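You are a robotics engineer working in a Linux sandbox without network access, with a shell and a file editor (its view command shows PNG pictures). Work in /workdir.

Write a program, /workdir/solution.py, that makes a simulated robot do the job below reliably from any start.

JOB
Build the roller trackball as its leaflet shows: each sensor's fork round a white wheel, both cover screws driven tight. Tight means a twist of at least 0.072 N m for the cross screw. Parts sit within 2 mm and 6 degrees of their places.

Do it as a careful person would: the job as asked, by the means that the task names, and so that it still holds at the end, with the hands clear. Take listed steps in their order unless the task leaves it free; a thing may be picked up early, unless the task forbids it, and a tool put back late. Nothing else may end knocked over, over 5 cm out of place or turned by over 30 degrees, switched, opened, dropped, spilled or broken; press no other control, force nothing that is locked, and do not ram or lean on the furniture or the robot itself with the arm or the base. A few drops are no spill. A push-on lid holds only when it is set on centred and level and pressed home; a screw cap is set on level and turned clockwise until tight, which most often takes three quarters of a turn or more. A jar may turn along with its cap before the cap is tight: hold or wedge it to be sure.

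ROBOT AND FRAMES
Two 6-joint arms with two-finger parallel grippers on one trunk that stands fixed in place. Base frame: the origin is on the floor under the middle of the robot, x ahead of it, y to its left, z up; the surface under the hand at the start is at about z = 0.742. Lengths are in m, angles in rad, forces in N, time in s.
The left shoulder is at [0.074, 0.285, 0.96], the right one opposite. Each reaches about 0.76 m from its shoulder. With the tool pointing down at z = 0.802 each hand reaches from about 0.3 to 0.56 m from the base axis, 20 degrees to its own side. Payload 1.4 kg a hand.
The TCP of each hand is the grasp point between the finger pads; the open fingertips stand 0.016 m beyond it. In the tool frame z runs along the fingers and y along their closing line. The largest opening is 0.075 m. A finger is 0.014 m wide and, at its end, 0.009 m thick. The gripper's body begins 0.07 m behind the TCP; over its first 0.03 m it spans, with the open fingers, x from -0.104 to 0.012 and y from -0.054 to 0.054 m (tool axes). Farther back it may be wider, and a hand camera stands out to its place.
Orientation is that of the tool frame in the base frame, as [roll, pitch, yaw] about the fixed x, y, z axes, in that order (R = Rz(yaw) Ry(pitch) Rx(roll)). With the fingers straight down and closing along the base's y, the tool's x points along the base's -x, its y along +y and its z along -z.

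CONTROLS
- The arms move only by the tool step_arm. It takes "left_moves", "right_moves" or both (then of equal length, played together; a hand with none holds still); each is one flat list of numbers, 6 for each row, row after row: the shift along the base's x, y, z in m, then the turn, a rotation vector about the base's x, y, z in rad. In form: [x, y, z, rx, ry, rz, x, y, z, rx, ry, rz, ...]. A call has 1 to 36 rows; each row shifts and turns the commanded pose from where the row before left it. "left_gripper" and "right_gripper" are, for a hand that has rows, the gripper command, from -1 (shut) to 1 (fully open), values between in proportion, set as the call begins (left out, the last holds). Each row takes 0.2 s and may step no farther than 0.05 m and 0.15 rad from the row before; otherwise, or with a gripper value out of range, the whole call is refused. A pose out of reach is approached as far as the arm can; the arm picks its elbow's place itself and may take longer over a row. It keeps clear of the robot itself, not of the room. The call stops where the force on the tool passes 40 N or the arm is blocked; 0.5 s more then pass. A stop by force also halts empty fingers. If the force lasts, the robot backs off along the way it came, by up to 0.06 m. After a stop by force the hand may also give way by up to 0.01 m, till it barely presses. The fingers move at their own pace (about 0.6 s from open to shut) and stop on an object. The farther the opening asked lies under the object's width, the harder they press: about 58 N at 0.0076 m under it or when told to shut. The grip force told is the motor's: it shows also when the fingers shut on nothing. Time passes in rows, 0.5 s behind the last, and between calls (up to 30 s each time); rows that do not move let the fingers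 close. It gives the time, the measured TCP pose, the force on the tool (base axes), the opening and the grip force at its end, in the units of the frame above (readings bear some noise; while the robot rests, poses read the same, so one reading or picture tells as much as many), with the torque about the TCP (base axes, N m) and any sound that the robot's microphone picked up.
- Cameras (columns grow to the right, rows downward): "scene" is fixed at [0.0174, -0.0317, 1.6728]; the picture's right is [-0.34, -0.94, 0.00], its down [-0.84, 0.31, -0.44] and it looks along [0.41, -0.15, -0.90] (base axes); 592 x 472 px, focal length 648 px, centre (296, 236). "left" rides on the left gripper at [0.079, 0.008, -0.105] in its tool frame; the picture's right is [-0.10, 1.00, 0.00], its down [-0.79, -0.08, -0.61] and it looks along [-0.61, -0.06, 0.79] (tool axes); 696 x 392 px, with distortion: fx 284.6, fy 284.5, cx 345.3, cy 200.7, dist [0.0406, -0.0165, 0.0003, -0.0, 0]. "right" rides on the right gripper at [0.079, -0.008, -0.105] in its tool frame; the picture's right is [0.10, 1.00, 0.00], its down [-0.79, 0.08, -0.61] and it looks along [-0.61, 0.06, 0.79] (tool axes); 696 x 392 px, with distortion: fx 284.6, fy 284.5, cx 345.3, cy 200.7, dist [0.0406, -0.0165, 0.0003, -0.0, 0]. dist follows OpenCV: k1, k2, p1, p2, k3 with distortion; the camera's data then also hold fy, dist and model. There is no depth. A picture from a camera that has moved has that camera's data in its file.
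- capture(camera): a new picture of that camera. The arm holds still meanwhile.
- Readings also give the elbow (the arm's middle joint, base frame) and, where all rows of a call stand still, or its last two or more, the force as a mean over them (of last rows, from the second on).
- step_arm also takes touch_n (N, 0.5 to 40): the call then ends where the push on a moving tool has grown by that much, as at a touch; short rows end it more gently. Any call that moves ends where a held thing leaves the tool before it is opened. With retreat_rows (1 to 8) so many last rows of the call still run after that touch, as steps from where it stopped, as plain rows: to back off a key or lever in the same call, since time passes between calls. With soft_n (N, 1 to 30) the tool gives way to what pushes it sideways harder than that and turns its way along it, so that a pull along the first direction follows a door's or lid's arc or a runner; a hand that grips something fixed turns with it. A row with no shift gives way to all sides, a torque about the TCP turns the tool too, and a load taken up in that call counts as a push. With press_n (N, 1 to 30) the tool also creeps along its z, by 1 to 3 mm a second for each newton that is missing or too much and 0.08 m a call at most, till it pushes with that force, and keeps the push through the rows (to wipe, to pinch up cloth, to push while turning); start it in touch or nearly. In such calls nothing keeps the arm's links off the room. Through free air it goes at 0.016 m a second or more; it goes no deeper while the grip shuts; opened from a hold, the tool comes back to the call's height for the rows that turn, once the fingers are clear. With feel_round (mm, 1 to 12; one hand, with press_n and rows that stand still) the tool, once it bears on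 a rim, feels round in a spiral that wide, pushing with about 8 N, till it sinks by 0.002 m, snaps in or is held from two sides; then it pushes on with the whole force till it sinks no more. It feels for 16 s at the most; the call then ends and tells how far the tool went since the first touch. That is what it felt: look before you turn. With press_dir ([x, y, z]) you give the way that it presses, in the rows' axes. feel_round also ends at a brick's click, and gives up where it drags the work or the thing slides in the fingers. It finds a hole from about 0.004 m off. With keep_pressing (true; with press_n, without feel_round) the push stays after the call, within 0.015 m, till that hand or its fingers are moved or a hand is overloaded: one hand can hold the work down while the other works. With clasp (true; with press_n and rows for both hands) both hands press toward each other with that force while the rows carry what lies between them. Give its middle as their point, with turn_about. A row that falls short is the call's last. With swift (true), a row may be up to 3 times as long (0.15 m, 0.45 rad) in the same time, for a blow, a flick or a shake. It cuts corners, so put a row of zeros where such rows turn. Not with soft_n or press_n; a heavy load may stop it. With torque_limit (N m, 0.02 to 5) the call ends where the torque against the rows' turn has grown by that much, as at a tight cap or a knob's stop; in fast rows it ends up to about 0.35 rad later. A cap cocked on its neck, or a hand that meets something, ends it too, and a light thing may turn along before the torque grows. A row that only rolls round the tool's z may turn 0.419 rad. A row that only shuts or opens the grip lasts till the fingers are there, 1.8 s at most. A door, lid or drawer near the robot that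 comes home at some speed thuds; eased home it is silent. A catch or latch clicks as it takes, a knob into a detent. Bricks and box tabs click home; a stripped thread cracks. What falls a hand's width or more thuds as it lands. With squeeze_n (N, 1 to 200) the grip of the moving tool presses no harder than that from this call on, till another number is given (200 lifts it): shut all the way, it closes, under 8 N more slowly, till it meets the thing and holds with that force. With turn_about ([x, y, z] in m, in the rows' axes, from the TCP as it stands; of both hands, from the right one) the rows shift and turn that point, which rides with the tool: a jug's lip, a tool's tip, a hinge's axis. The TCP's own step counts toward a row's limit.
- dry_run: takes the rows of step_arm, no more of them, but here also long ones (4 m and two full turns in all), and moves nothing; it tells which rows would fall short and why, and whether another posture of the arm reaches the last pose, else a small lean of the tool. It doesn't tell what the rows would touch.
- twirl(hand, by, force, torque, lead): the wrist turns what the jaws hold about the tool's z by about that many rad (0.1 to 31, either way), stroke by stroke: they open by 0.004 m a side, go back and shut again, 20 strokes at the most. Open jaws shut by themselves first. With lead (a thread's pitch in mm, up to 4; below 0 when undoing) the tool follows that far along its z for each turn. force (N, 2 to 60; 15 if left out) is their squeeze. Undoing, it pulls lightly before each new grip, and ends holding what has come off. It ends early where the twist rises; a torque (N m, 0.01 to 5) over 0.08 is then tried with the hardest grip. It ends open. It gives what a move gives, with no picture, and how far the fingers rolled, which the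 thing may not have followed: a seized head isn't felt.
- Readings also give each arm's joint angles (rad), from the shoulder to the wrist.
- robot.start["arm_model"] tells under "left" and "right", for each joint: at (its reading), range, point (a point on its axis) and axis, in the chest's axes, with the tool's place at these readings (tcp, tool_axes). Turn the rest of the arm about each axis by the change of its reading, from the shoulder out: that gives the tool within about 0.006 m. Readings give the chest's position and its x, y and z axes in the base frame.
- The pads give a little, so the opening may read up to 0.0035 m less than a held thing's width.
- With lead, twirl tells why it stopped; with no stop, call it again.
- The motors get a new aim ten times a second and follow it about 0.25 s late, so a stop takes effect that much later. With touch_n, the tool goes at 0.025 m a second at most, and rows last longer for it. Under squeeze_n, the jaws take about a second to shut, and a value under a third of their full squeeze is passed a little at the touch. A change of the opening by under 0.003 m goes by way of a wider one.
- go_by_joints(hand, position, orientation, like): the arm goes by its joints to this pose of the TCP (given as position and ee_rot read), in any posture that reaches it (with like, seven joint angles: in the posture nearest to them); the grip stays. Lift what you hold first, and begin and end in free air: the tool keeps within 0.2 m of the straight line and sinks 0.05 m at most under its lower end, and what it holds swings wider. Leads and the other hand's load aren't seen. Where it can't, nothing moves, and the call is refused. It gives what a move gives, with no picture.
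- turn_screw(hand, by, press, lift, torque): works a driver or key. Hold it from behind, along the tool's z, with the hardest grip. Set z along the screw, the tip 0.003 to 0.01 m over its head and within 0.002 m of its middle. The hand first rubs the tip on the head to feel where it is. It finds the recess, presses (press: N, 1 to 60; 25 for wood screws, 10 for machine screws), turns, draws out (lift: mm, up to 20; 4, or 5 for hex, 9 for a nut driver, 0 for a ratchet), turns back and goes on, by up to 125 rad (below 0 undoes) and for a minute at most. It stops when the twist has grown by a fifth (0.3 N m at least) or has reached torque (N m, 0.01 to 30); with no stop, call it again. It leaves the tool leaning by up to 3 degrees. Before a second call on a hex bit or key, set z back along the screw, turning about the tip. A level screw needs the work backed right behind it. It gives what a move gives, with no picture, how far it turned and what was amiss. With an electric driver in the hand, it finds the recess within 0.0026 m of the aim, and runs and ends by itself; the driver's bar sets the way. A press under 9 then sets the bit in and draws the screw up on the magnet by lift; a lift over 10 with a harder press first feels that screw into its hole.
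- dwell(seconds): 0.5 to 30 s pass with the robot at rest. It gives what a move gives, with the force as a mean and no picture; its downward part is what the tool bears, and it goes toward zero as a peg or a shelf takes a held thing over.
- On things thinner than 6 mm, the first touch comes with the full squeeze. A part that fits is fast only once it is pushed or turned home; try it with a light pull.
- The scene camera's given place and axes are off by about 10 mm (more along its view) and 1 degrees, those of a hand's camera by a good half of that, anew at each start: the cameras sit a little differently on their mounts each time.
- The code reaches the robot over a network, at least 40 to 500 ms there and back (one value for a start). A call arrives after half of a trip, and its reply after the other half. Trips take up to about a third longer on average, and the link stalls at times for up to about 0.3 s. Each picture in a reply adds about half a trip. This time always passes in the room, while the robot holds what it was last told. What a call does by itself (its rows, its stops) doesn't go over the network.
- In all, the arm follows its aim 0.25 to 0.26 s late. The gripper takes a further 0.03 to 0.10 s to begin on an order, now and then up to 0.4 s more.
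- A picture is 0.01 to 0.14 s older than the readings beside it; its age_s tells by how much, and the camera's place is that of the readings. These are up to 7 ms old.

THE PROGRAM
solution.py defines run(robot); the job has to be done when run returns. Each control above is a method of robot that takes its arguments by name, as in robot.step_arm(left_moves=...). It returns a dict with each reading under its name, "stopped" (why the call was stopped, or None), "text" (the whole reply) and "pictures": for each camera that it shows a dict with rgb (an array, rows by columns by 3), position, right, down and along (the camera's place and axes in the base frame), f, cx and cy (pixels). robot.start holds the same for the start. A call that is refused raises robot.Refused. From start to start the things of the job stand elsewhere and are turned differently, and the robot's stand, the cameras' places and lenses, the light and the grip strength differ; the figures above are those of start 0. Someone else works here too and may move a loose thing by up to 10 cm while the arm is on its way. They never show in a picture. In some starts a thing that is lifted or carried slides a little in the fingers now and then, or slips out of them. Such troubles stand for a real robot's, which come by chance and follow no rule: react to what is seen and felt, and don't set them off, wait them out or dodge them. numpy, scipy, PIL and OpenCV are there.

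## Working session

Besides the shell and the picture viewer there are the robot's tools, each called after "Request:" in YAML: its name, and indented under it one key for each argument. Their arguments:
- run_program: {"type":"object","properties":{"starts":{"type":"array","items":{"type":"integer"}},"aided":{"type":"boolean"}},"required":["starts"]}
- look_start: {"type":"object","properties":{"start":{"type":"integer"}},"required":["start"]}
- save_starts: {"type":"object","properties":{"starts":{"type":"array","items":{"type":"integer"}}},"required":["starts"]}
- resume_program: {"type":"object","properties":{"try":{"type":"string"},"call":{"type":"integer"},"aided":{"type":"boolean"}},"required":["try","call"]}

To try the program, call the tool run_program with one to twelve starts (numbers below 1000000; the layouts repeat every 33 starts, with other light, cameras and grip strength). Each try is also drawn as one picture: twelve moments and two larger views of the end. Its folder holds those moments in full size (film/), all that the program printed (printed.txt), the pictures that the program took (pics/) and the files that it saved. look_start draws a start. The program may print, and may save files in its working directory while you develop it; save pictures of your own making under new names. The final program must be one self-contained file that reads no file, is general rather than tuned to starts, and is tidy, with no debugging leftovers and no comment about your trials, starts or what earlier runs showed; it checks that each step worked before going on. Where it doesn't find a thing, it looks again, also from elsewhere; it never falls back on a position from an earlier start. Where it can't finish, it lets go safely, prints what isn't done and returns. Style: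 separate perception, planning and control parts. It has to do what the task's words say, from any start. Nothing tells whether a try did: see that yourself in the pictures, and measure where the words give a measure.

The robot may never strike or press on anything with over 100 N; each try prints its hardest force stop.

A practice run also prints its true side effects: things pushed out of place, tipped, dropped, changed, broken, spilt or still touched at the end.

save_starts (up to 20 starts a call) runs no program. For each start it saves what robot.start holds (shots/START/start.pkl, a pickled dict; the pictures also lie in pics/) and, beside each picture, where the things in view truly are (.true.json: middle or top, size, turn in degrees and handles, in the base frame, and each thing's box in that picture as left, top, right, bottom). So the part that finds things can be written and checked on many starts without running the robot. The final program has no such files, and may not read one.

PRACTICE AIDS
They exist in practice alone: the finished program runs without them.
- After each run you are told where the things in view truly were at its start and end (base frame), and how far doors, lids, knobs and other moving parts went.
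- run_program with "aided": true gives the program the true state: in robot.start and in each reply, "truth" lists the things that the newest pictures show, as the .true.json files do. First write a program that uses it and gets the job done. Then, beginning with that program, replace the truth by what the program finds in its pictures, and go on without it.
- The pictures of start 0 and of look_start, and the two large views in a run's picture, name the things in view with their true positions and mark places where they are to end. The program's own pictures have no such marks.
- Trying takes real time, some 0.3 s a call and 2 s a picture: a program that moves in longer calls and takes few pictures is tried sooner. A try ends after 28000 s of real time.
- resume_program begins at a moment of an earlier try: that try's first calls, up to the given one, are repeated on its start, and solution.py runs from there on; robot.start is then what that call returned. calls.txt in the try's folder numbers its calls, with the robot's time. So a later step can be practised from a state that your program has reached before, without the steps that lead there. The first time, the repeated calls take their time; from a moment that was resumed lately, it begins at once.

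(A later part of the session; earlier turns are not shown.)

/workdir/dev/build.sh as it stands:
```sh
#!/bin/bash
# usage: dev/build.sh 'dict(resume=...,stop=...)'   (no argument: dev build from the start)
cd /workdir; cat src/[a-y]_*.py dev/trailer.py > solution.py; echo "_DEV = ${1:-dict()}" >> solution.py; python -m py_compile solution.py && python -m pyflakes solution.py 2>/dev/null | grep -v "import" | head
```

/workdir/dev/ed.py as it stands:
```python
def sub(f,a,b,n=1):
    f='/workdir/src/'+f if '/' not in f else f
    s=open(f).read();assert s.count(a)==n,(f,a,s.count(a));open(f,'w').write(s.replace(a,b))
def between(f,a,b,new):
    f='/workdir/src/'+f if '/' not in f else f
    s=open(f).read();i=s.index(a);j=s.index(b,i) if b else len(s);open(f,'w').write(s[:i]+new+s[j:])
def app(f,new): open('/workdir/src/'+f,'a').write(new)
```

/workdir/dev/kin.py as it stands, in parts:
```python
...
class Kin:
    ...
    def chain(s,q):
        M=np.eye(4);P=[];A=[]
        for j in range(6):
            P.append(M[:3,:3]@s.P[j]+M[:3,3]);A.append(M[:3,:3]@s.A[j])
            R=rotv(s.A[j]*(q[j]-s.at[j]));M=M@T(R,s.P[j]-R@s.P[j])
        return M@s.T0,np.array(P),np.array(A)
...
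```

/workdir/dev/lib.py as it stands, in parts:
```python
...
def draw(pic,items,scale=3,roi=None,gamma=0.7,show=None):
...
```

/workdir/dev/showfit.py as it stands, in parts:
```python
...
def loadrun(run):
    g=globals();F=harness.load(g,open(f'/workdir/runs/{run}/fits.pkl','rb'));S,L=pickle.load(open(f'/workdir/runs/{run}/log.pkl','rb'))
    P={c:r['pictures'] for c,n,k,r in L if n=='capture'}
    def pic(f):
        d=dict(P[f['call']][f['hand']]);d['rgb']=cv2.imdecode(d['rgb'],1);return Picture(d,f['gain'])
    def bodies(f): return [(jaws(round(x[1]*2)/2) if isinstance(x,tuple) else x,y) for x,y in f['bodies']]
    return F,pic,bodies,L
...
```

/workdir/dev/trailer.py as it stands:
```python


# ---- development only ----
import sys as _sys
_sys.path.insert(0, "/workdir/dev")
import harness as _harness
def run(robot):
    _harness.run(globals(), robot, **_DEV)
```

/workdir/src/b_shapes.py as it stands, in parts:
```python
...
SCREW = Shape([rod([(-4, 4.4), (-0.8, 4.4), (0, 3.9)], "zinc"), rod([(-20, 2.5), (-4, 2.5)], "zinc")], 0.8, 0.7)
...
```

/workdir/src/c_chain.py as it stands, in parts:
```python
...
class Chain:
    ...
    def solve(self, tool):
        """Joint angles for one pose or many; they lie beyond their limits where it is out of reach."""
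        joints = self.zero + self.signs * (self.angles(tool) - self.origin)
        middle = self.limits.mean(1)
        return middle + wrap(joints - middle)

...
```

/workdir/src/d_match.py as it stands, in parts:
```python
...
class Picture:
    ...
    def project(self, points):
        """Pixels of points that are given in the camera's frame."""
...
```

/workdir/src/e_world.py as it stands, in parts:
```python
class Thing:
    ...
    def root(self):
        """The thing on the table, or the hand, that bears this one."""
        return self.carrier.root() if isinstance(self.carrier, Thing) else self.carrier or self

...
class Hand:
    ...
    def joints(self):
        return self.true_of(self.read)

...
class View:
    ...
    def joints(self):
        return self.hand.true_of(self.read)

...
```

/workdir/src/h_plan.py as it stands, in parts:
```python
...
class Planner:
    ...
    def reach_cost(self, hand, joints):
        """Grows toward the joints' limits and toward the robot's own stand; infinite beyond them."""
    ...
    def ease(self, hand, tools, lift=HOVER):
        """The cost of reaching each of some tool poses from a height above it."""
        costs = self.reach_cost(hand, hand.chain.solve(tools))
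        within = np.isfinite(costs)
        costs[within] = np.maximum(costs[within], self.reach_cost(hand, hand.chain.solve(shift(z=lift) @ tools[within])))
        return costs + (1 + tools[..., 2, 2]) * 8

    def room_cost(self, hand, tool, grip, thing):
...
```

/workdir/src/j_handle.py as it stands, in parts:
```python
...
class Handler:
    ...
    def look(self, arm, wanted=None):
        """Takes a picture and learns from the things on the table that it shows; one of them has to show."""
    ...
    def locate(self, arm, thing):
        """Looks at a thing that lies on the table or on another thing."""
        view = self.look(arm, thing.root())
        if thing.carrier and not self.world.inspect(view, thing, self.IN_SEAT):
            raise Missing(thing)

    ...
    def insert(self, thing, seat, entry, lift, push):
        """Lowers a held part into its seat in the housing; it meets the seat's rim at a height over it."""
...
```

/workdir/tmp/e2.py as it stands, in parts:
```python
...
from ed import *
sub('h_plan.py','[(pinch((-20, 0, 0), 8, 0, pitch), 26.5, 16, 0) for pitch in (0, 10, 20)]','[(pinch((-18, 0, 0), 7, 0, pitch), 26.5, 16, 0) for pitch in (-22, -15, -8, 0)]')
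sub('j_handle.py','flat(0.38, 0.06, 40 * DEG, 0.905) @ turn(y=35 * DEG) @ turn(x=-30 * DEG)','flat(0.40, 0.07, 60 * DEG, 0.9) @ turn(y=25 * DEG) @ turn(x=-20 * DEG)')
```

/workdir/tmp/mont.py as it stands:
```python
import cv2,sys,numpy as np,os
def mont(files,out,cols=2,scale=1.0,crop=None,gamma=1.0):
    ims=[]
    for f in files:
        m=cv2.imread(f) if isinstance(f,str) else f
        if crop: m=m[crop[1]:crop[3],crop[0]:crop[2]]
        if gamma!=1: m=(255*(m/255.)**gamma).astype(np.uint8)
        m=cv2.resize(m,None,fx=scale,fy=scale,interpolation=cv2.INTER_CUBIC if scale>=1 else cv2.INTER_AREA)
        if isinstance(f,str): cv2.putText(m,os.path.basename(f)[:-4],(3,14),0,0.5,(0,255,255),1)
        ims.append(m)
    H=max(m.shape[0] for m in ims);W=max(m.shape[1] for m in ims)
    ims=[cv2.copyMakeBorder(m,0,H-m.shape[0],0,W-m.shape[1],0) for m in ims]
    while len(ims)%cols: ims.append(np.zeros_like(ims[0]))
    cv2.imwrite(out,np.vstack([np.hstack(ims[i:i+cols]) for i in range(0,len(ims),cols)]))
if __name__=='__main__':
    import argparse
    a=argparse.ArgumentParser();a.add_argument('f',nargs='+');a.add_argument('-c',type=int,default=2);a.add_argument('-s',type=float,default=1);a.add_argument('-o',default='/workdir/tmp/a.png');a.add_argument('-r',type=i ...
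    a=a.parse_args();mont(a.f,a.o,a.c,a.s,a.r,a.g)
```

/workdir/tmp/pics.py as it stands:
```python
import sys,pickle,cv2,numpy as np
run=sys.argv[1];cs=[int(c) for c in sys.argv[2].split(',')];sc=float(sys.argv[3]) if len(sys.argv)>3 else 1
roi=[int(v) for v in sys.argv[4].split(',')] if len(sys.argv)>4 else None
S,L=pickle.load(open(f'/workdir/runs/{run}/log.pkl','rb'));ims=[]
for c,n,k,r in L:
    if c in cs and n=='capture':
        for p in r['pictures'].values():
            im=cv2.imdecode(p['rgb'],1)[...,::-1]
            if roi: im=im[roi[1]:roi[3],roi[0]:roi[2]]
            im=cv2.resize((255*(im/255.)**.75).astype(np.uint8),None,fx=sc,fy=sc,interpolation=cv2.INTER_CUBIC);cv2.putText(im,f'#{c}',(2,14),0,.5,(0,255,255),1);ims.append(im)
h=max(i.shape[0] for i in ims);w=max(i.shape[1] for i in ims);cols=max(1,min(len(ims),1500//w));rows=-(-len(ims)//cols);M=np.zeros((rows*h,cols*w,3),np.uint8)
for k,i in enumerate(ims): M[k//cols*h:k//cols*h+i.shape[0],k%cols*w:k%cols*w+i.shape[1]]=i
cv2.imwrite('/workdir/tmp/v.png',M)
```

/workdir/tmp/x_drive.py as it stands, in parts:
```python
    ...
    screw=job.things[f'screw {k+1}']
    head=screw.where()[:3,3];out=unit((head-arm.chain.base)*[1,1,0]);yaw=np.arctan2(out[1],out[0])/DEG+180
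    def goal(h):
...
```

```bash
cd /workdir && OMP_NUM_THREADS=1 python - <<'EOF'
import sys;sys.path.insert(0,'/workdir/dev')
from showfit import *
F,pic,bodies,L=loadrun('024_start4')
f=[f for f in F if f['name']=='rest'][0];p=pic(f)
im=draw(p,[(f['shape'],f['frame'],f['up'])]+bodies(f),2,None,show=1)
cv2.imwrite('/workdir/tmp/v.png',im)
EOF
sed -n 1,60p dev/lib.py
```

```text
import sys,glob,pickle,json,os
sys.path.insert(0,'/workdir/tmp')
from mont import mont
for _f in sorted(glob.glob('/workdir/src/[a-y]_*.py')): exec(compile(open(_f).read(),_f,'exec'))
np.set_printoptions(precision=2,suppress=True,linewidth=200)
def shot(s): return pickle.load(open(f'/workdir/shots/{s}/start.pkl','rb'))
def truths(s):
    T={}
    for c in ('scene','left','right'):
        for t in json.load(open(f'/workdir/shots/{s}/pics/000_{c}.true.json'))['things']: T[(t['name'],tuple(t['centre']))]=t
    return list(T.values())
def rpose(r,h): return pose(r[h+'_position'],Rotation.from_euler('xyz',r[h+'_ee_rot']).as_matrix())
def draw(pic,items,scale=3,roi=None,gamma=0.7,show=None):
    im=(255*np.clip(pic.rgb[:,:,::-1],0,1)**gamma).astype(np.uint8)
    E=[Edges(pic,s,f,[(a,b) for a,b,*_ in items if b is not f],u[0] if u else f[:3,2]) for s,f,*u in items[:show]]
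    if roi is None:
        px=E[0].pixels;roi=[*np.maximum(px.min(0)-8,0).astype(int),*(px.max(0)+8).astype(int)]
    im=cv2.resize(im[roi[1]:roi[3],roi[0]:roi[2]],None,fx=scale,fy=scale,interpolation=cv2.INTER_CUBIC)
    for e in E:
        if len(e.index)==0: continue
        e.search(1.5,0)
        for p,w,o in zip(e.pixels,e.weights,e.offsets):
            c=(0,0,255) if w>0.4 and abs(o)<0.8 else (255,0,255)
            cv2.circle(im,tuple(np.rint(((p-roi[:2]+0.5)*scale-0.5)*16).astype(int)),(8 if scale<2 else 16) if scale<5 else 24,c,-1,cv2.LINE_AA,4)
    return im
```

View /workdir/tmp/v.png

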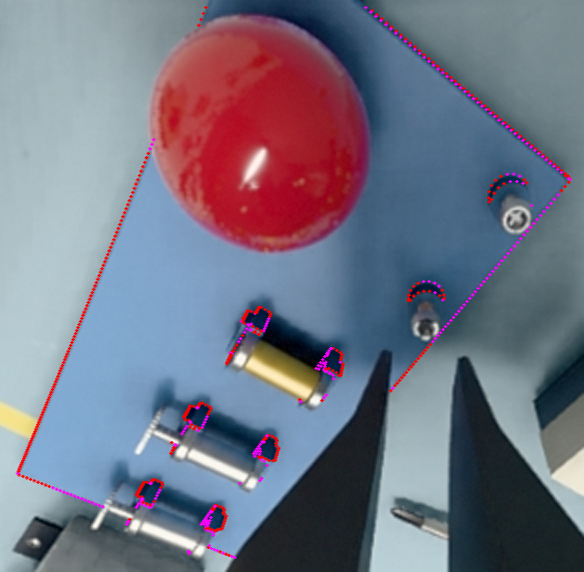

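```bash
cd /workdir && OMP_NUM_THREADS=1 python - <<'EOF'
import sys;sys.path.insert(0,'/workdir/dev')
from showfit import *
ims=[]
for run,c in (('024_start4',50),('020_start4',50),('020_start4',52)):
    F,pic,bodies,L=loadrun(run)
    f=[f for f in F if f['name']=='screw 1' and f['call']==c][0];p=pic(f)
    px=p.project(f['guess'][:3,3]).astype(int);roi=[px[0]-28,px[1]-34,px[0]+28,px[1]+22]
    for fr in (f['guess'],f['frame']): ims.append(draw(p,[(f['shape'],fr,f['up'])]+bodies(f),6,roi,show=1))
cv2.imwrite('/workdir/tmp/v.png',np.vstack([np.hstack(ims[::2]),np.hstack(ims[1::2])]))
EOF
```

```text
(no output)
```

View /workdir/tmp/v.png

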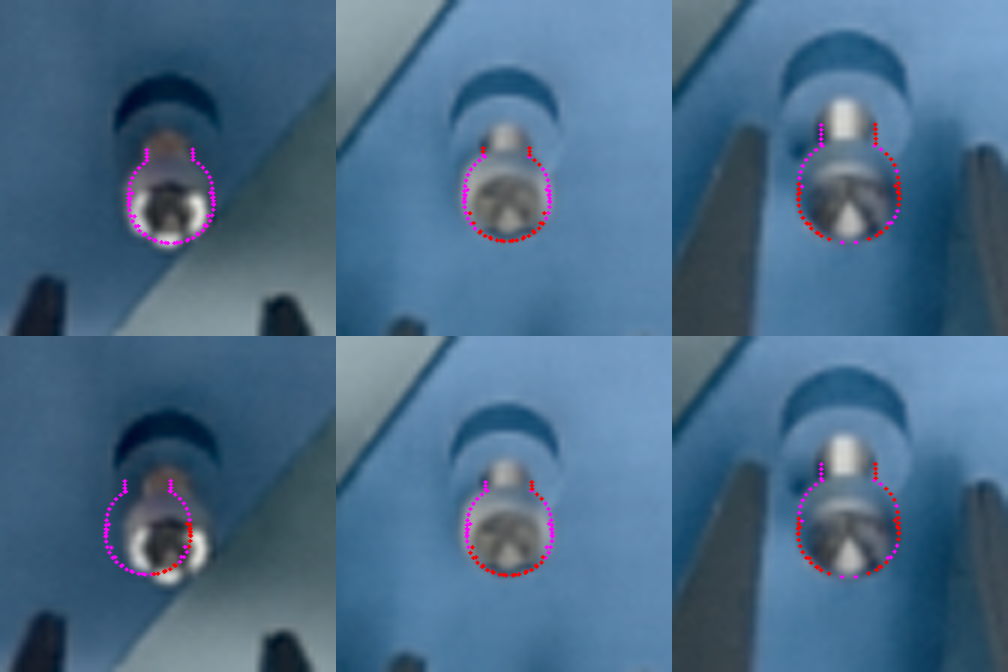

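```bash
cd /workdir && cat > tmp/e3.py <<'EOF'
import sys;sys.path.insert(0,'/workdir/dev')
from ed import *
sub('j_handle.py','''        """Looks at a thing that lies on the table or on another thing."""
        view = self.look(arm, thing.root())
        if thing.carrier and not self''','''        """Looks at a thing that lies on the table or on another thing; a glinting screw is placed by what bears it."""
        view = self.look(arm, thing.root())
        if thing.carrier and thing.shape is not SCREW and not self''')
sub('h_plan.py','''        return costs + (1 + tools[..., 2, 2]) * 8
''','''        return costs + (1 + tools[..., 2, 2]) * 8 + 0.15 * joints[..., 5] ** 2
''')
sub('h_plan.py','''        costs = self.reach_cost(hand, hand.chain.solve(tools))
        within''','''        joints = hand.chain.solve(tools)
        costs = self.reach_cost(hand, joints)
        within''')
EOF
python tmp/e3.py; dev/build.sh 'dict(resume="/workdir/runs/017_start4/ck_7_48.pkl",extra="/workdir/tmp/x_drive.py")'
```

```text
(no output)
```

Request:
resume_program:
  try: "017_start4"
  call: 48

```text
start 4: the program ran to its end; ended at 310 s after 72 calls; force stops 0; side effects: tb driver is still touched; picture: runs/025_start4/film.png
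truly, at the start (base frame, m): trackball housing middle [0.375, -0.088, 0.762], turned 4.0 degrees; encoder roller middle [0.512, 0.114, 0.76], turned -86.0 degrees; encoder roller middle [0.515, 0.063, 0.76], turned -86.0 degrees; brass idler roller middle [0.513, 0.012, 0.76], turned -86.0 degrees; optical fork sensor middle [0.269, -0.303, 0.756], turned 30.0 degrees; optical fork sensor middle [0.515, -0.226, 0.756], turned 1.0 degrees; red ball middle [0.554, -0.054, 0.775], turned 94.0 degrees; trackball cover middle [0.381, -0.235, 0.757], turned -92.0 degrees; cross screw middle [0.488, -0.037, 0.758], turned 94.0 degrees; cross screw middle [0.491, -0.078, 0.758], turned 94.0 degrees; red plug middle [0.303, 0.181, 0.748], turned -90.0 degrees; green plug middle [0.258, 0.181, 0.748], turned -90.0 degrees; blue plug middle [0.348, 0.181, 0.748], turned -90.0 degrees; white trackball middle [0.311, -0.368, 0.76], turned 123.0 degrees; yellow plug middle [0.393, 0.181, 0.748], turned -90.0 degrees; yellow parts tray middle [0.311, -0.368, 0.75], turned 123.0 degrees
truly, at the end (base frame, m): trackball housing middle [0.375, -0.088, 0.762], turned 4.0 degrees; encoder roller middle [0.512, 0.114, 0.76], turned -86.0 degrees; encoder roller middle [0.515, 0.063, 0.76], turned -86.0 degrees; brass idler roller middle [0.513, 0.012, 0.76], turned -86.0 degrees; optical fork sensor middle [0.269, -0.303, 0.756], turned 30.0 degrees; optical fork sensor middle [0.515, -0.226, 0.756], turned 1.0 degrees; red ball middle [0.554, -0.054, 0.775], turned 94.0 degrees; trackball cover middle [0.375, -0.087, 0.779], turned 4.0 degrees; cross screw middle [0.419, -0.126, 0.785], turned 2.0 degrees; cross screw middle [0.331, -0.05, 0.785], turned -175.0 degrees;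 blue screwdriver middle [0.29, -0.037, 0.917], turned 18.0 degrees; red plug middle [0.303, 0.181, 0.748], turned -90.0 degrees; green plug middle [0.258, 0.181, 0.748], turned -90.0 degrees; blue plug middle [0.348, 0.181, 0.748], turned -90.0 degrees; yellow plug middle [0.393, 0.181, 0.748], turned -90.0 degrees; roller rest middle [0.524, 0.022, 0.751], turned -86.0 degrees
FAILED in 8 take the screwdriver Trouble('the right hand cannot reach that far') call 120
```

```bash
cd /workdir && cat runs/025_start4/trace.txt | cut -c1-150 | grep -v "obs rest"
```

```text
== 7 put the screws in (call 48, t 0, real 0)
  take screw 2 right tool z [-0.0, -0.0, -1.0] x [-0.76, 0.65, 0.0]
  #49 r move10 err [1.6 -0.4 -0.2 -0.1 -0.2 0.0] at [492.  -79.8 811.5]
  #51 r move9 err [2.3 0.3 2.8 0.1 -0.2 -0.2] at [492.9 -79.  779.6]
  #53 r move1 err [1.6 0.8 1.8 0.1 -0.3 0.2] at [492.4 -78.5 778.6]
  #54 r move1 err [1.7 0.5 2.1 0.0 -0.3 0.2] at [492.4 -78.8 779. ]
  #55 r move1 err [1.9 1.0 2.2 0.2 -0.3 -0.1] at [492.7 -78.4 779. ]
  #56 r move1 err [2.0 1.1 2.3 0.0 -0.4 -0.3] at [492.8 -78.2 779.1]
  #57 r move1 err [-3.7 -1.1 -2.6 -0.3 0.7 0.1] at [486.9 -80.4 774.3]
  #58 r move1 err [0.2 0.2 0.0 0.1 -0.0 -0.2] at [490.8 -79.1 777. ]
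  #59 jaws 0 -> 8.1 50.8N
  #60 r move9 err [1.8 0.5 1.7 0.2 -0.4 -0.0] at [492.4 -78.7 813.6]
  #61 r move20 err [0.3 0.1 0.6 0.3 0.1 0.1] at [330.4 -51.6 844.9]
  #62 obs driver ok 0.74 n234 [-0.5 2.3 2.6 0.3 -0.1 0.1]
  #62 obs housing ok 0.84 n648 [0.4 0.7 -1.4 0.3 -0.0 0.1]
  #62 held screw 2 1.16 n54 -> [0.7 0.0 0.5 -1.1 -2.8 -0.0]
  #63 r move7 err [0.3 -0.1 0.2 0.1 0.0 -0.1] at [332.4 -50.  819.2]
  #64 obs driver ok 0.73 n222 [-0.3 0.1 0.9 0.1 0.0 -0.1]
  #64 obs housing ok 0.83 n627 [0.2 0.5 -0.9 0.1 0.0 0.1]
  #65 r move1 err [0.1 -0.2 0.1 0.0 0.0 0.2] at [332.3 -49.9 819.3]
  #66 r move10 push err [-0.5 -0.3 -2.0 0.1 -0.1 0.0] at [330.7 -51.2 809. ]
  #67 r move4 push err [-0.6 0.4 1.0 0.1 0.0 0.1] at [330.1 -50.8 804.7]
  release screw 2 at [-42.2 41.0 53.0 0.1 -0.2 -0.4]
  #68 jaws 0.017 -> 16.6 0.1N
  #69 r move9 err [-0.0 -0.4 0.1 0.1 -0.1 -0.0] at [330.3 -51.1 840. ]
  #70 obs driver ok 0.72 n252 [-0.7 0.2 0.5 0.0 0.0 0.1]
  #70 obs housing ok 0.84 n645 [0.0 0.0 -0.4 0.0 -0.0 0.1]
  take screw 1 right tool z [-0.0, -0.0, -1.0] x [0.33, -0.94, 0.0]
  #71 r move17 err [0.4 0.8 1.3 0.2 -0.2 -0.2] at [489.4 -38.5 813.1]
  #72 obs housing ok 0.61 n486 [-2.0 1.8 0.8 0.2 0.2 -0.0]
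  #72 obs driver ok 0.63 n209 [-0.1 -0.0 0.0 -0.0 0.0 0.1]
  #73 r move9 err [-0.2 0.9 0.1 -0.1 0.0 0.0] at [488.6 -38.3 777. ]
  #74 obs housing ok 0.58 n397 [-0.2 0.2 -0.0 0.0 0.1 -0.1]
  #75 r move1 err [-0.2 0.4 0.0 0.1 0.2 0.0] at [488.5 -38.6 777.4]
  #76 r move1 err [0.5 -0.2 0.3 -0.2 -0.3 0.0] at [489.4 -39.4 777.3]
  #77 r move1 err [0.5 1.0 0.7 0.1 -0.1 0.1] at [489.4 -38.1 777.9]
  #78 r move1 err [0.6 1.1 0.9 0.3 -0.1 0.2] at [489.4 -38.1 777.8]
  #79 r move1 err [0.8 0.8 0.9 0.2 0.0 0.0] at [489.6 -38.4 777.8]
  #80 r move1 err [0.9 0.4 1.7 0.1 -0.2 -0.1] at [489.6 -38.7 778.6]
  #81 r move1 err [0.5 0.1 2.6 0.0 -0.1 -0.1] at [489.2 -39.1 779.6]
  #82 r move1 err [-0.1 0.7 2.8 -0.0 0.0 0.2] at [488.7 -38.5 779.7]
  #83 r move1 err [-0.2 0.1 0.3 -0.0 0.1 -0.0] at [488.6 -39.1 777.2]
  #84 jaws 0 -> 7.6 50.6N
  #85 r move9 err [2.5 1.5 2.6 0.2 -0.3 -0.0] at [490.9 -37.4 814.7]
  #86 r move19 err [1.1 -0.5 -0.6 -0.1 -0.2 -0.1] at [ 419.5 -128.   843.8]
  #87 obs driver ok 0.72 n234 [1.9 -0.2 0.9 0.0 -0.3 -0.0]
  #87 obs housing ok 0.75 n534 [-0.6 0.1 -0.5 0.2 0.0 -0.1]
  #87 held screw 1 1.11 n51 -> [0.0 0.1 0.1 0.6 -3.1 -0.0]
  #88 r move7 err [-0.3 -0.3 -0.2 -0.1 -0.1 0.0] at [ 419.8 -127.1  818.6]
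  #89 obs driver ok 0.76 n220 [-1.4 0.6 0.1 0.0 0.1 0.2]
  #89 obs housing ok 0.71 n494 [-0.2 0.4 -0.3 0.1 0.0 0.0]
  #90 r move1 err [0.6 -1.1 0.1 -0.2 -0.1 -0.1] at [ 420.9 -127.8  819.2]
  #91 r move1 err [0.2 -0.2 0.0 0.0 0.1 -0.0] at [ 420.6 -126.9  819.3]
  #92 r move10 push err [-0.2 0.7 -2.6 0.1 -0.2 0.0] at [ 419.1 -126.9  808.2]
  #93 r move4 push err [0.3 -0.7 1.2 -0.0 -0.2 0.1] at [ 419.4 -127.6  804.7]
  release screw 1 at [41.6 -41.3 53.2 -0.5 -0.8 179.7]
  #94 jaws 0.017 -> 16.7 0.0N
  #95 r move9 err [2.4 0.3 0.7 0.1 -0.3 -0.1] at [ 421.4 -126.9  840.5]
  #96 obs driver ok 0.75 n240 [0.8 -0.3 0.1 -0.0 -0.1 -0.0]
  #96 obs housing ok 0.73 n507 [-0.1 -0.1 0.1 0.0 0.0 0.1]
== 8 take the screwdriver (call 96, t 251, real 98)
  take driver left tool z [-0.06, -0.01, -1.0] x [-0.98, -0.21, 0.06]
  #97 r move18 err [-0.2 1.0 -0.9 0.0 0.1 -0.0] at [ 249.8 -449.   979.1]
  #98 l move19 err [-1.2 1.0 -0.2 -0.1 0.1 0.1] at [312.   28.6 798.2]
  #99 obs housing ok 0.69 n493 [-1.7 -0.8 -0.2 -0.0 -0.1 0.1]
  #99 obs driver ok 0.69 n229 [-0.1 1.0 0.1 0.1 -0.1 -0.0]
  #100 l move9 err [-0.5 0.4 -0.3 0.4 0.1 -0.0] at [312.   29.2 763.1]
  #101 obs driver ok 0.65 n175 [-0.6 0.4 -0.0 0.1 0.1 0.0]
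  #102 jaws 0 -> 25.5 50.9N
  #103 l move9 err [0.7 1.3 -2.7 0.2 0.1 0.2] at [313.3  30.3 795.3]
  #104 held driver 0.67 n172 | 0.68 n170 -> [0.0 -0.2 -0.3 -0.1 -0.1 -0.1]
  #105 l move10 err [-0.1 3.1 -3.3 0.9 0.3 0.1] at [390.5  62.3 910.9]
  #106 held driver 0.65 n164 | 0.66 n163
  #107 r move22 err [-0.3 0.4 0.5 0.1 0.0 -0.3] at [332.2 -45.2 959.1]
  #108 obs driver ok 0.65 n206 [1.8 -1.4 -0.8 -0.0 0.6 0.6]
  #109 r move13 err [0.5 -2.2 0.1 0.0 0.0 -0.4] at [360.1  -3.2 936.7]
  #110 obs driver ok 0.62 n210 [-0.3 0.1 0.1 0.1 -0.0 0.1]
  #111 r move11 err [0.5 -0.8 -0.8 -0.0 -0.0 -0.1] at [380.   33.8 916.9]
  #112 obs driver ok 0.52 n181 [1.3 0.2 0.5 0.0 0.1 0.0]
  #113 r move1 err [-0.1 -0.1 0.6 0.2 -0.0 0.0] at [379.8  35.3 918.7]
  #114 jaws 0 -> 28.5 51.1N
  #115 jaws 0.0425 -> 42.5 0.0N
  #116 l move11 err [0.4 -0.5 0.9 -0.3 -0.1 -0.0] at [384.6  91.8 963.3]
  #117 l move22 err [-0.3 0.2 1.3 -0.2 -0.3 0.3] at [249.7 420.2 981.3]
  #118 held driver 0.56 n191 | 0.57 n197 -> [-0.6 -0.1 -0.1 0.4 -0.2 -0.0]
reach 0.3674997209127341 [0.7 0.2 1.7 1.3 1.6 3.1] driver in hand [-0.6 0.0 0.5 0.4 0.3 -0.0]
  #119 r move27 err [-43.6 10.5 -0.4 -0.2 -0.2 63.5] at [287.2 -41.6 967.2]
  #120 obs housing ok 0.83 n709 [-0.1 -0.0 -0.2 -0.0 -0.0 0.0]
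  #120 held driver 0.34 n124 | 0.42 n151 -> [-0.1 -0.0 0.1 -0.1 0.0 0.0]
Traceback (most recent call last):
  File "/workdir/dev/harness.py", line 85, in run
    if extra: exec(open(extra).read(),dict(g,job=job,tap=tap))
              ~~~~^^^^^^^^^^^^^^^^^^^^^^^^^^^^^^^^^^^^^^^^^^^^
  File "<string>", line 11, in <module>
  File "solution.py", line 1513, in slide
    self.follow(self.line(goals, pace), push)
                ~~~~~~~~~^^^^^^^^^^^^^
  File "solution.py", line 1509, in line
    raise Trouble(f"the {self.name} hand cannot reach that far")
<run_path>.Trouble: the right hand cannot reach that far
```

View /workdir/runs/025_start4/film.png

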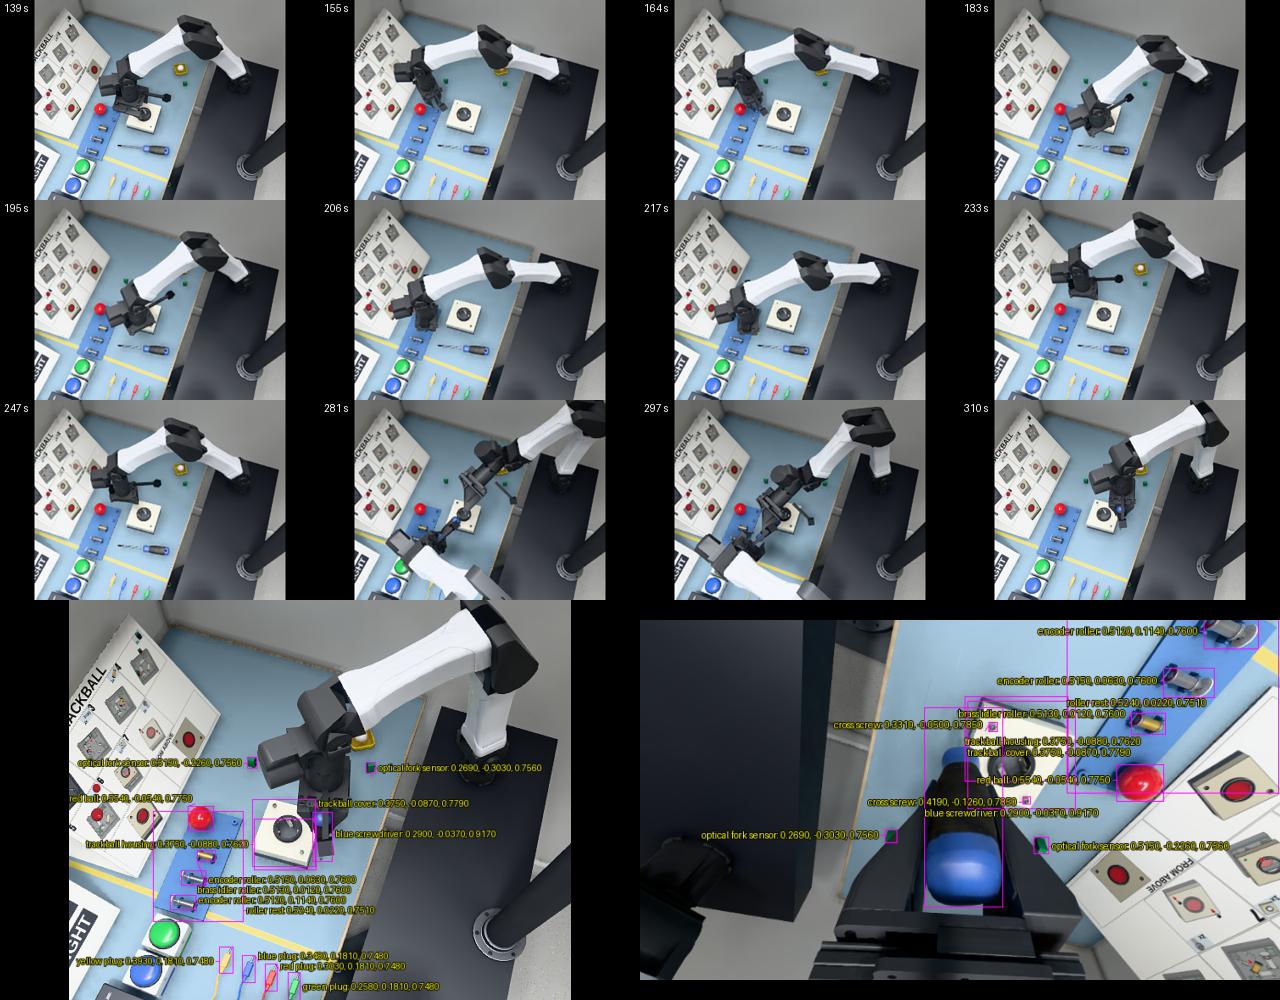

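```bash
cd /workdir && cat tmp/t20.py; OMP_NUM_THREADS=1 python tmp/t20.py 025_start4 49 86 ck_7_48.pkl | cut -c1-200; ls runs/025_start4
```

```text
import sys;sys.path.insert(0,'/workdir/dev')
from showfit import *
run=sys.argv[1];a,b=int(sys.argv[2]),int(sys.argv[3]);hn=sys.argv[5] if len(sys.argv)>5 else 'right'
S,L=pickle.load(open(f'/workdir/runs/{run}/log.pkl','rb'))
job=harness.load(globals(),open(sys.argv[4],'rb'));arm=job.arms[hn];ch=arm.chain;cmd=arm.command
np.set_printoptions(precision=1,suppress=True,linewidth=200)
prev=arm.hand.read
for c,n,k,r in L:
    if n!='step_arm' or hn+'_moves' not in k: continue
    rows=np.array(k[hn+'_moves']).reshape(-1,6);C=[]
    for row in rows: cmd=moved_by(cmd,row);C.append(ch.solve(cmd))
    arm.hand.note(r);q=arm.hand.read
    if a<=c<=b: print(c,len(rows),'lead',(C[-2]-prev)*1e3,'moved',(q-prev)*1e3,'lag',(C[-2]-q)*1e3,'F',r[hn+'_force'])
    prev=q
calls.txt
ck_7_48.pkl
ck_8_96.pkl
ck_9_118.pkl
end.pkl
film
film.png
fits.pkl
log.pkl
pics
printed.txt
solution.py
trace.txtTraceback (most recent call last):
  File "/workdir/tmp/t20.py", line 5, in <module>
    job=harness.load(globals(),open(sys.argv[4],'rb'));arm=job.arms[hn];ch=arm.chain;cmd=arm.command
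                               ~~~~^^^^^^^^^^^^^^^^^^
FileNotFoundError: [Errno 2] No such file or directory: 'ck_7_48.pkl'
```

```bash
cd /workdir && OMP_NUM_THREADS=1 python tmp/t20.py 025_start4 49 86 runs/025_start4/ck_7_48.pkl | cut -c1-200; sed -i 's/\/DEG+180/\/DEG/' tmp/x_drive.py; dev/build.sh 'dict(resume="/workdir/runs/025_start4/ck_9_118.pkl",extra="/workdir/tmp/x_drive.py")'
```

```text
49 13 lead [-153.2  439.4 -670.6  256.5   19.7  648.2] moved [-143.2  417.7 -662.5  245.3    8.7  636. ] lag [-10.   21.8  -8.1  11.3  11.   12.2] F [1.7, 0.1, -0.6]
51 12 lead [   9.1   62.6   85.  -116.8  -16.6   13.1] moved [ -1.1  40.5  52.5 -92.6  -3.1   2.9] lag [ 10.2  22.1  32.5 -24.2 -13.5  10.2] F [2.9, 1.1, 0.0]
53 4 lead [ -0.5  -9.9  31.  -23.3  -0.6 -15.6] moved [ 0.3 -0.4  6.5 -6.1 -0.  -5.7] lag [ -0.8  -9.5  24.5 -17.3  -0.6 -10. ] F [0.2, 0.5, 0.1]
54 4 lead [-0.5 -9.9 26.7 -3.  14.5 21.2] moved [ 0.2 -0.4 -1.2  3.4  3.1  7.2] lag [-0.7 -9.5 27.9 -6.4 11.4 14. ] F [-2.4, -1.2, 0.4]
55 4 lead [ -0.5  -9.9  30.  -20.7  -1.1  16.5] moved [-0.3 -0.6  1.3 -2.1 -1.7  4.8] lag [ -0.3  -9.4  28.7 -18.6   0.7  11.7] F [-0.2, 0.2, -0.1]
56 4 lead [ -0.5  -9.9  30.5 -21.1  -1.1 -17. ] moved [ 0.9 -0.2 -0.3 -0.3  1.8 -0.1] lag [ -1.4  -9.7  30.9 -20.8  -2.9 -16.9] F [2.2, 0.8, 0.9]
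57 4 lead [-0.5 -9.9 30.6 -4.3 14.3 19.2] moved [ 1.   0.5 20.   1.7  2.6  6.9] lag [ -1.5 -10.4  10.6  -6.   11.7  12.3] F [-1.2, -0.6, -0.6]
58 4 lead [ -0.5  -9.9 -26.6  -4.3  14.5  14.7] moved [ -0.4  -1.1 -10.3  -2.5   1.3   5.7] lag [ -0.2  -8.8 -16.4  -1.9  13.1   9. ] F [1.3, 1.4, -0.5]
59 2 lead [-0.2 -8.8  0.4 -1.9  0.  -4.1] moved [-0.2  1.8 -3.   3.4 -0.1 -0.2] lag [  0.1 -10.7   3.4  -5.3   0.1  -3.8] F [-2.5, -0.2, 0.2]
60 12 lead [ -0.5 -82.9 -80.2 114.3  -0.8  -2.2] moved [ -0.5 -42.1 -66.4 100.7  -0.2  -0.5] lag [ -0.  -40.8 -13.8  13.6  -0.5  -1.7] F [1.1, -0.2, -0.4]
61 23 lead [  370.2  -429.6   710.3  -257.5   -19.4 -1241. ] moved [  359.   -451.1   691.8  -240.4   -10.1 -1230.2] lag [ 11.2  21.5  18.5 -17.1  -9.3 -10.9] F [0.4, 0.5, -0.7]
63 10 lead [ 23.4 100.6  -2.  -46.   33.5  23.7] moved [ 11.9  79.5 -20.7 -28.3  19.5  13. ] lag [ 11.4  21.   18.8 -17.7  14.   10.7] F [0.4, 0.3, -0.1]
65 4 lead [ 0.4 -7.3  2.6 -3.1  1.3 21.7] moved [-0.1 -0.6  0.6  0.1 -0.2  6.8] lag [ 0.6 -6.7  2.1 -3.1  1.5 14.9] F [1.1, -0.2, -0.2]
66 15 lead [  0.4  43.6  27.  -37.1   0.5   0.5] moved [  0.6  17.3  16.5 -25.8   0.5   0.6] lag [ -0.2  26.3  10.5 -11.3  -0.   -0.1] F [-1.0, -2.1, -0.9]
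67 9 lead [  0.4  47.5  33.9 -55.6  -1.9   0.8] moved [  1.5   6.    8.1 -15.   -1.   -0.5] lag [ -1.1  41.5  25.8 -40.6  -0.9   1.3] F [-1.3, -1.0, -0.1]
68 2 lead [-1.1 -4.   1.6 -4.5  2.3  0.9] moved [-0.2 -0.8  0.5 -1.7 -0.1 -0.2] lag [-0.9 -3.3  1.1 -2.8  2.5  1.1] F [1.0, -0.1, 0.5]
69 12 lead [  0.4 -90.3 -68.9 122.9   1.3   0.4] moved [ -0.8 -59.4 -49.3 106.7  -0.1  -0.8] lag [  1.2 -30.9 -19.6  16.2   1.4   1.2] F [-0.6, 0.1, -0.4]
71 20 lead [ -144.2   510.4  -807.7   284.7   -35.6 -1203.1] moved [ -133.8   481.5  -790.7   269.2   -25.4 -1186.8] lag [-10.4  28.9 -16.9  15.5 -10.2 -16.3] F [1.6, 0.4, 1.1]
73 12 lead [  13.2   60.4   99.8 -121.9   17.    12.4] moved [  4.7  37.3  72.1 -99.5   4.1   1.5] lag [  8.6  23.1  27.6 -22.5  12.9  10.9] F [1.0, 1.7, -0.5]
75 4 lead [-0.5 -8.   2.9 -2.8 19.4 18. ] moved [-0.1  1.6 -3.9  3.1  2.8  5.9] lag [-0.3 -9.6  6.7 -5.9 16.6 12.1] F [0.4, -0.1, 0.6]
76 4 lead [-15.4  -8.    2.9  -2.8 -21.  -17.7] moved [-3.9 -0.7  1.  -1.8 -4.7 -2.9] lag [-11.6  -7.3   1.8  -0.9 -16.2 -14.9] F [0.4, 0.7, 0.0]
77 4 lead [ -0.8  -8.    2.9  -2.8 -16.5  17.9] moved [ 0.8  1.9 -6.9  2.7 -3.5  4.8] lag [ -1.6 -10.    9.8  -5.5 -13.   13.1] F [0.4, 0.4, 0.5]
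78 4 lead [ -0.8  -8.   26.5  -2.8  16.7 -19.7] moved [ 0.2 -2.1  4.5 -2.3 -0.  -7.8] lag [ -1.   -5.9  22.   -0.5  16.7 -11.9] F [-2.1, -1.3, 0.0]
79 4 lead [-0.8 -8.  26.  -2.8 18.6 -0.1] moved [-0.6  3.8 -7.7  6.1  0.3 -0.6] lag [ -0.2 -11.8  33.7  -8.9  18.3   0.5] F [-1.1, -1.8, 0.8]
80 4 lead [ -0.8  -8.   28.1  -2.8   2.2 -15.6] moved [-0.5 -2.1  1.3  0.8  0.  -0.5] lag [ -0.4  -5.9  26.8  -3.5   2.2 -15.2] F [-2.5, -2.4, 0.1]
81 4 lead [ -0.8  -8.   30.2  -2.8 -13.9 -29.6] moved [ -0.5  -0.9  -2.6   8.5  -1.5 -13.6] lag [ -0.4  -7.2  32.8 -11.3 -12.5 -16. ] F [-1.7, -1.9, -0.4]
82 4 lead [ -0.8  -8.   35.6 -32.7   2.2  25.3] moved [ 1.4 -1.   2.  -3.1  0.5 11.5] lag [ -2.3  -7.   33.5 -29.5   1.6  13.8] F [0.8, 0.1, -0.3]
83 4 lead [ -0.8  -8.   36.8 -34.1  20.   -0.8] moved [ 0.3  1.8  6.9 -7.8  2.9  0.3] lag [ -1.1  -9.8  29.8 -26.3  17.1  -1. ] F [2.0, 1.7, -0.9]
84 2 lead [-1.1 -9.9  9.  -9.2  2.6 -1. ] moved [ 0.4 -1.3  2.6 -1.3  0.  -1.6] lag [-1.5 -8.5  6.4 -7.9  2.6  0.5] F [0.7, 0.4, 0.2]
85 12 lead [ -0.8 -70.8 -99.5 124.    2.3  -0.8] moved [  -0.6  -17.3 -116.   127.9   -0.4   -0.5] lag [ -0.2 -53.5  16.5  -4.    2.7  -0.2] F [-0.5, -0.3, -0.3]
86 22 lead [-202.  -465.7  705.1 -278.5   21.1 1395.2] moved [-192.5 -425.1  680.8 -257.4    6.4 1381.6] lag [ -9.6 -40.6  24.3 -21.2  14.6  13.7] F [2.1, 1.0, -0.5]
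```

Request:
resume_program:
  try: "025_start4"
  call: 118

```text
start 4: the program ran to its end; ended at 403 s after 25 calls; force stops 0; side effects: tb driver is still touched; picture: runs/026_start4/film.png
truly, at the start (base frame, m): trackball housing middle [0.375, -0.088, 0.762], turned 4.0 degrees; encoder roller middle [0.512, 0.114, 0.76], turned -86.0 degrees; encoder roller middle [0.515, 0.063, 0.76], turned -86.0 degrees; brass idler roller middle [0.513, 0.012, 0.76], turned -86.0 degrees; optical fork sensor middle [0.269, -0.303, 0.756], turned 30.0 degrees; optical fork sensor middle [0.515, -0.226, 0.756], turned 1.0 degrees; red ball middle [0.554, -0.054, 0.775], turned 94.0 degrees; trackball cover middle [0.381, -0.235, 0.757], turned -92.0 degrees; cross screw middle [0.488, -0.037, 0.758], turned 94.0 degrees; cross screw middle [0.491, -0.078, 0.758], turned 94.0 degrees; red plug middle [0.303, 0.181, 0.748], turned -90.0 degrees; green plug middle [0.258, 0.181, 0.748], turned -90.0 degrees; blue plug middle [0.348, 0.181, 0.748], turned -90.0 degrees; white trackball middle [0.311, -0.368, 0.76], turned 123.0 degrees; yellow plug middle [0.393, 0.181, 0.748], turned -90.0 degrees; yellow parts tray middle [0.311, -0.368, 0.75], turned 123.0 degrees
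truly, at the end (base frame, m): trackball housing middle [0.375, -0.088, 0.762], turned 4.0 degrees; encoder roller middle [0.512, 0.114, 0.76], turned -86.0 degrees; encoder roller middle [0.515, 0.063, 0.76], turned -86.0 degrees; brass idler roller middle [0.513, 0.012, 0.76], turned -86.0 degrees; optical fork sensor middle [0.269, -0.303, 0.756], turned 30.0 degrees; red ball middle [0.554, -0.054, 0.775], turned 94.0 degrees; trackball cover middle [0.374, -0.087, 0.779], turned 4.0 degrees; cross screw middle [0.415, -0.128, 0.79], turned -45.0 degrees; cross screw middle [0.338, -0.051, 0.789], turned 170.0 degrees; blue screwdriver middle [0.415, -0.085, 0.912], turned 101.0 degrees; roller rest middle [0.524, 0.022, 0.751], turned -86.0 degrees; trackball leaflet middle [0.726, -0.109, 0.875], turned -88.0 degrees; green plug middle [0.258, 0.181, 0.748], turned -90.0 degrees; red plug middle [0.303, 0.181, 0.748], turned -90.0 degrees; white trackball middle [0.311, -0.368, 0.76], turned 123.0 degrees; blue plug middle [0.348, 0.181, 0.748], turned -90.0 degrees
reached the end: 143 calls, 8 pictures, t 403, real 111
```

```bash
cd /workdir && cat runs/026_start4/trace.txt | cut -c1-1200 | grep -v "obs rest"; OMP_NUM_THREADS=1 python tmp/pics.py 026_start4 122,124,125,126,127,128,129,130,131,132,133,134,135,136,137,138,139,140,141,142,143 3 290,40,410,160
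```

```text
reach 0.3674997209127341 [0.7 0.6 1.2 1.4 1.6 0. ] driver in hand [-0.6 0.0 0.5 0.4 0.3 -0.0]
  #119 r move26 err [1.2 0.3 -1.1 0.3 0.2 -0.0] at [331.2 -50.  966.6]
  #120 obs housing ok 0.88 n661 [-0.2 0.2 -0.1 0.0 -0.0 -0.1]
  #120 held driver 0.52 n187 | 0.56 n202 -> [-0.3 -0.0 -0.1 0.1 0.1 0.0]
  #121 r move4 err [1.7 0.4 -1.3 -0.0 0.2 -0.0] at [331.6 -49.7 952.3]
  #122 obs housing ok 0.89 n657 [0.1 0.3 -0.4 0.0 -0.0 -0.1]
  #122 held driver 0.51 n184 | 0.52 n189 -> [-0.2 -0.1 0.1 -0.1 0.2 0.0]
  #123 r move1 err [-0.1 -0.7 -0.5 -0.2 0.2 -0.0] at [330.5 -50.6 953.2]
  #124 r move1 err [0.3 -0.4 -0.0 0.0 0.0 0.2] at [331.1 -50.3 953.8]
aimed [ 0.2 -0.4  6.1]
  #125 obs housing ok 0.88 n647 [0.2 -0.0 -0.2 0.0 -0.0 0.0]
#126 turn_screw: the bit has left its recess {'time': 345.9, 'turned': 0.593}
time: 345.9
left_position: [0.2481, 0.4226, 0.9787]
left_ee_rot: [-3.135, 0.012, -2.778]
left_force: [-0.2, -0.7, 0.1]
left_moment: [-0.01, -0.03, 0.04]
left_width: 0.0744
left_finger_force: 0.1
left_joint angles: [-0.548, -0.026, 0.0, 1.854, 1.304, 1.562, -0.185]
left_elbow: [0.0721, 0.3046, 1.2236]
right_position: [0.3311, -0.0731, 0.9292]
right_ee_rot: [3.023, -0.122, 2.346]
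right_force: [-1.1, -1.0, 0.0]
right_moment: [0.06, 0.01, -0.05]
right_width: 0.0291
right_finger_force: 51.1
right_joint angles: [0.508, 0.278, 0.0, 1.744, 1.038, 1.422, 1.318]
right_elbow: [0.1399, -0.2557, 1.2133]
chest position: [0.0001, -0.0002, 0.9601]
chest axes: [[1.0, 0.0, 0.0], [0.0, 1.0, 0.0], [0.0, 0.0, 1.0]]
turned: 0.593
stopped: the bit has left its recess
after [ -1.5   0.6 -16.9]
  #128 r move5 err [1.0 0.7 0.1 -0.1 0.1 0.7] at [330.3 -74.  948.9]
reach 0.3981169154678287 [0.5 0.7 0.9 1.5 1.6 0. ] driver in hand [-1.1 -0.1 0.6 0.3 0.6 -0.0]
  #129 r move5 err [1.3 0.4 2.1 -0.1 -0.2 0.7] at [ 331.6  -73.6 1001. ]
#130 go_by_joints: None {'time': 351.4}
  #131 jaws None -> 29.1 50.4N
  #132 r move18 err [1.0 0.6 -1.9 0.0 -0.6 0.0] at [ 419.6 -125.   965.7]
  #133 obs housing ok 0.60 n392 [-0.2 -0.8 0.6 0.0 0.0 0.0]
  #133 held driver 0.48 n169 | 0.47 n168 -> [-0.1 -0.0 0.1 -0.0 -0.0 -0.0]
  #134 r move4 err [-0.8 0.2 -1.7 0.1 -0.0 0.1] at [ 417.5 -125.7  952.1]
  #135 obs housing ok 0.65 n442 [-0.1 -0.2 0.0 0.0 0.0 -0.1]
  #135 held driver 0.56 n200 | 0.54 n195 -> [0.1 0.0 0.2 -0.0 0.3 -0.0]
  #136 r move1 err [0.0 0.3 -1.4 -0.2 0.1 0.1] at [ 417.6 -125.5  952.8]
  #137 r move1 err [0.3 0.2 2.1 0.3 -0.4 0.0] at [ 417.9 -125.3  956.2]
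  #138 r move1 err [-0.4 -0.2 1.6 -0.0 -0.2 0.1] at [ 417.5 -125.7  955.4]
  #139 r move1 err [0.3 -0.5 0.1 0.0 -0.0 -0.1] at [ 417.7 -126.   954.2]
aimed [-0.1 -0.6  6.3]
  #140 obs housing ok 0.68 n458 [0.1 -0.2 -0.2 0.0 0.0 -0.0]
#141 turn_screw: the bit has slid off the head {'time': 400.1, 'turned': 0.0}
time: 400.1
left_position: [0.2483, 0.4225, 0.9789]
left_ee_rot: [-3.135, 0.01, -2.778]
left_force: [-0.2, 0.2, -0.3]
left_moment: [0.01, -0.03, -0.01]
left_width: 0.0744
left_finger_force: 0.0
left_joint angles: [-0.548, -0.024, 0.0, 1.854, 1.304, 1.562, -0.185]
left_elbow: [0.0721, 0.3046, 1.2236]
right_position: [0.4211, -0.1091, 0.9259]
right_ee_rot: [2.859, -0.379, 2.55]
right_force: [0.0, -0.1, -1.4]
right_moment: [0.02, -0.03, -0.03]
right_width: 0.0291
right_finger_force: 50.9
right_joint angles: [0.227, 0.665, 0.0, 1.288, 1.232, 1.103, 0.862]
right_elbow: [0.2359, -0.2596, 1.1665]
chest position: [0.0001, -0.0002, 0.9601]
chest axes: [[1.0, 0.0, 0.0], [0.0, 1.0, 0.0], [0.0, 0.0, 1.0]]
turned: 0.0
stopped: the bit has slid off the head
after [-21.5  81.1  -7.8]
  #143 r move5 err [-0.8 0.4 9.5 0.3 -0.7 0.1] at [ 418.8 -109.2  953.8]
```

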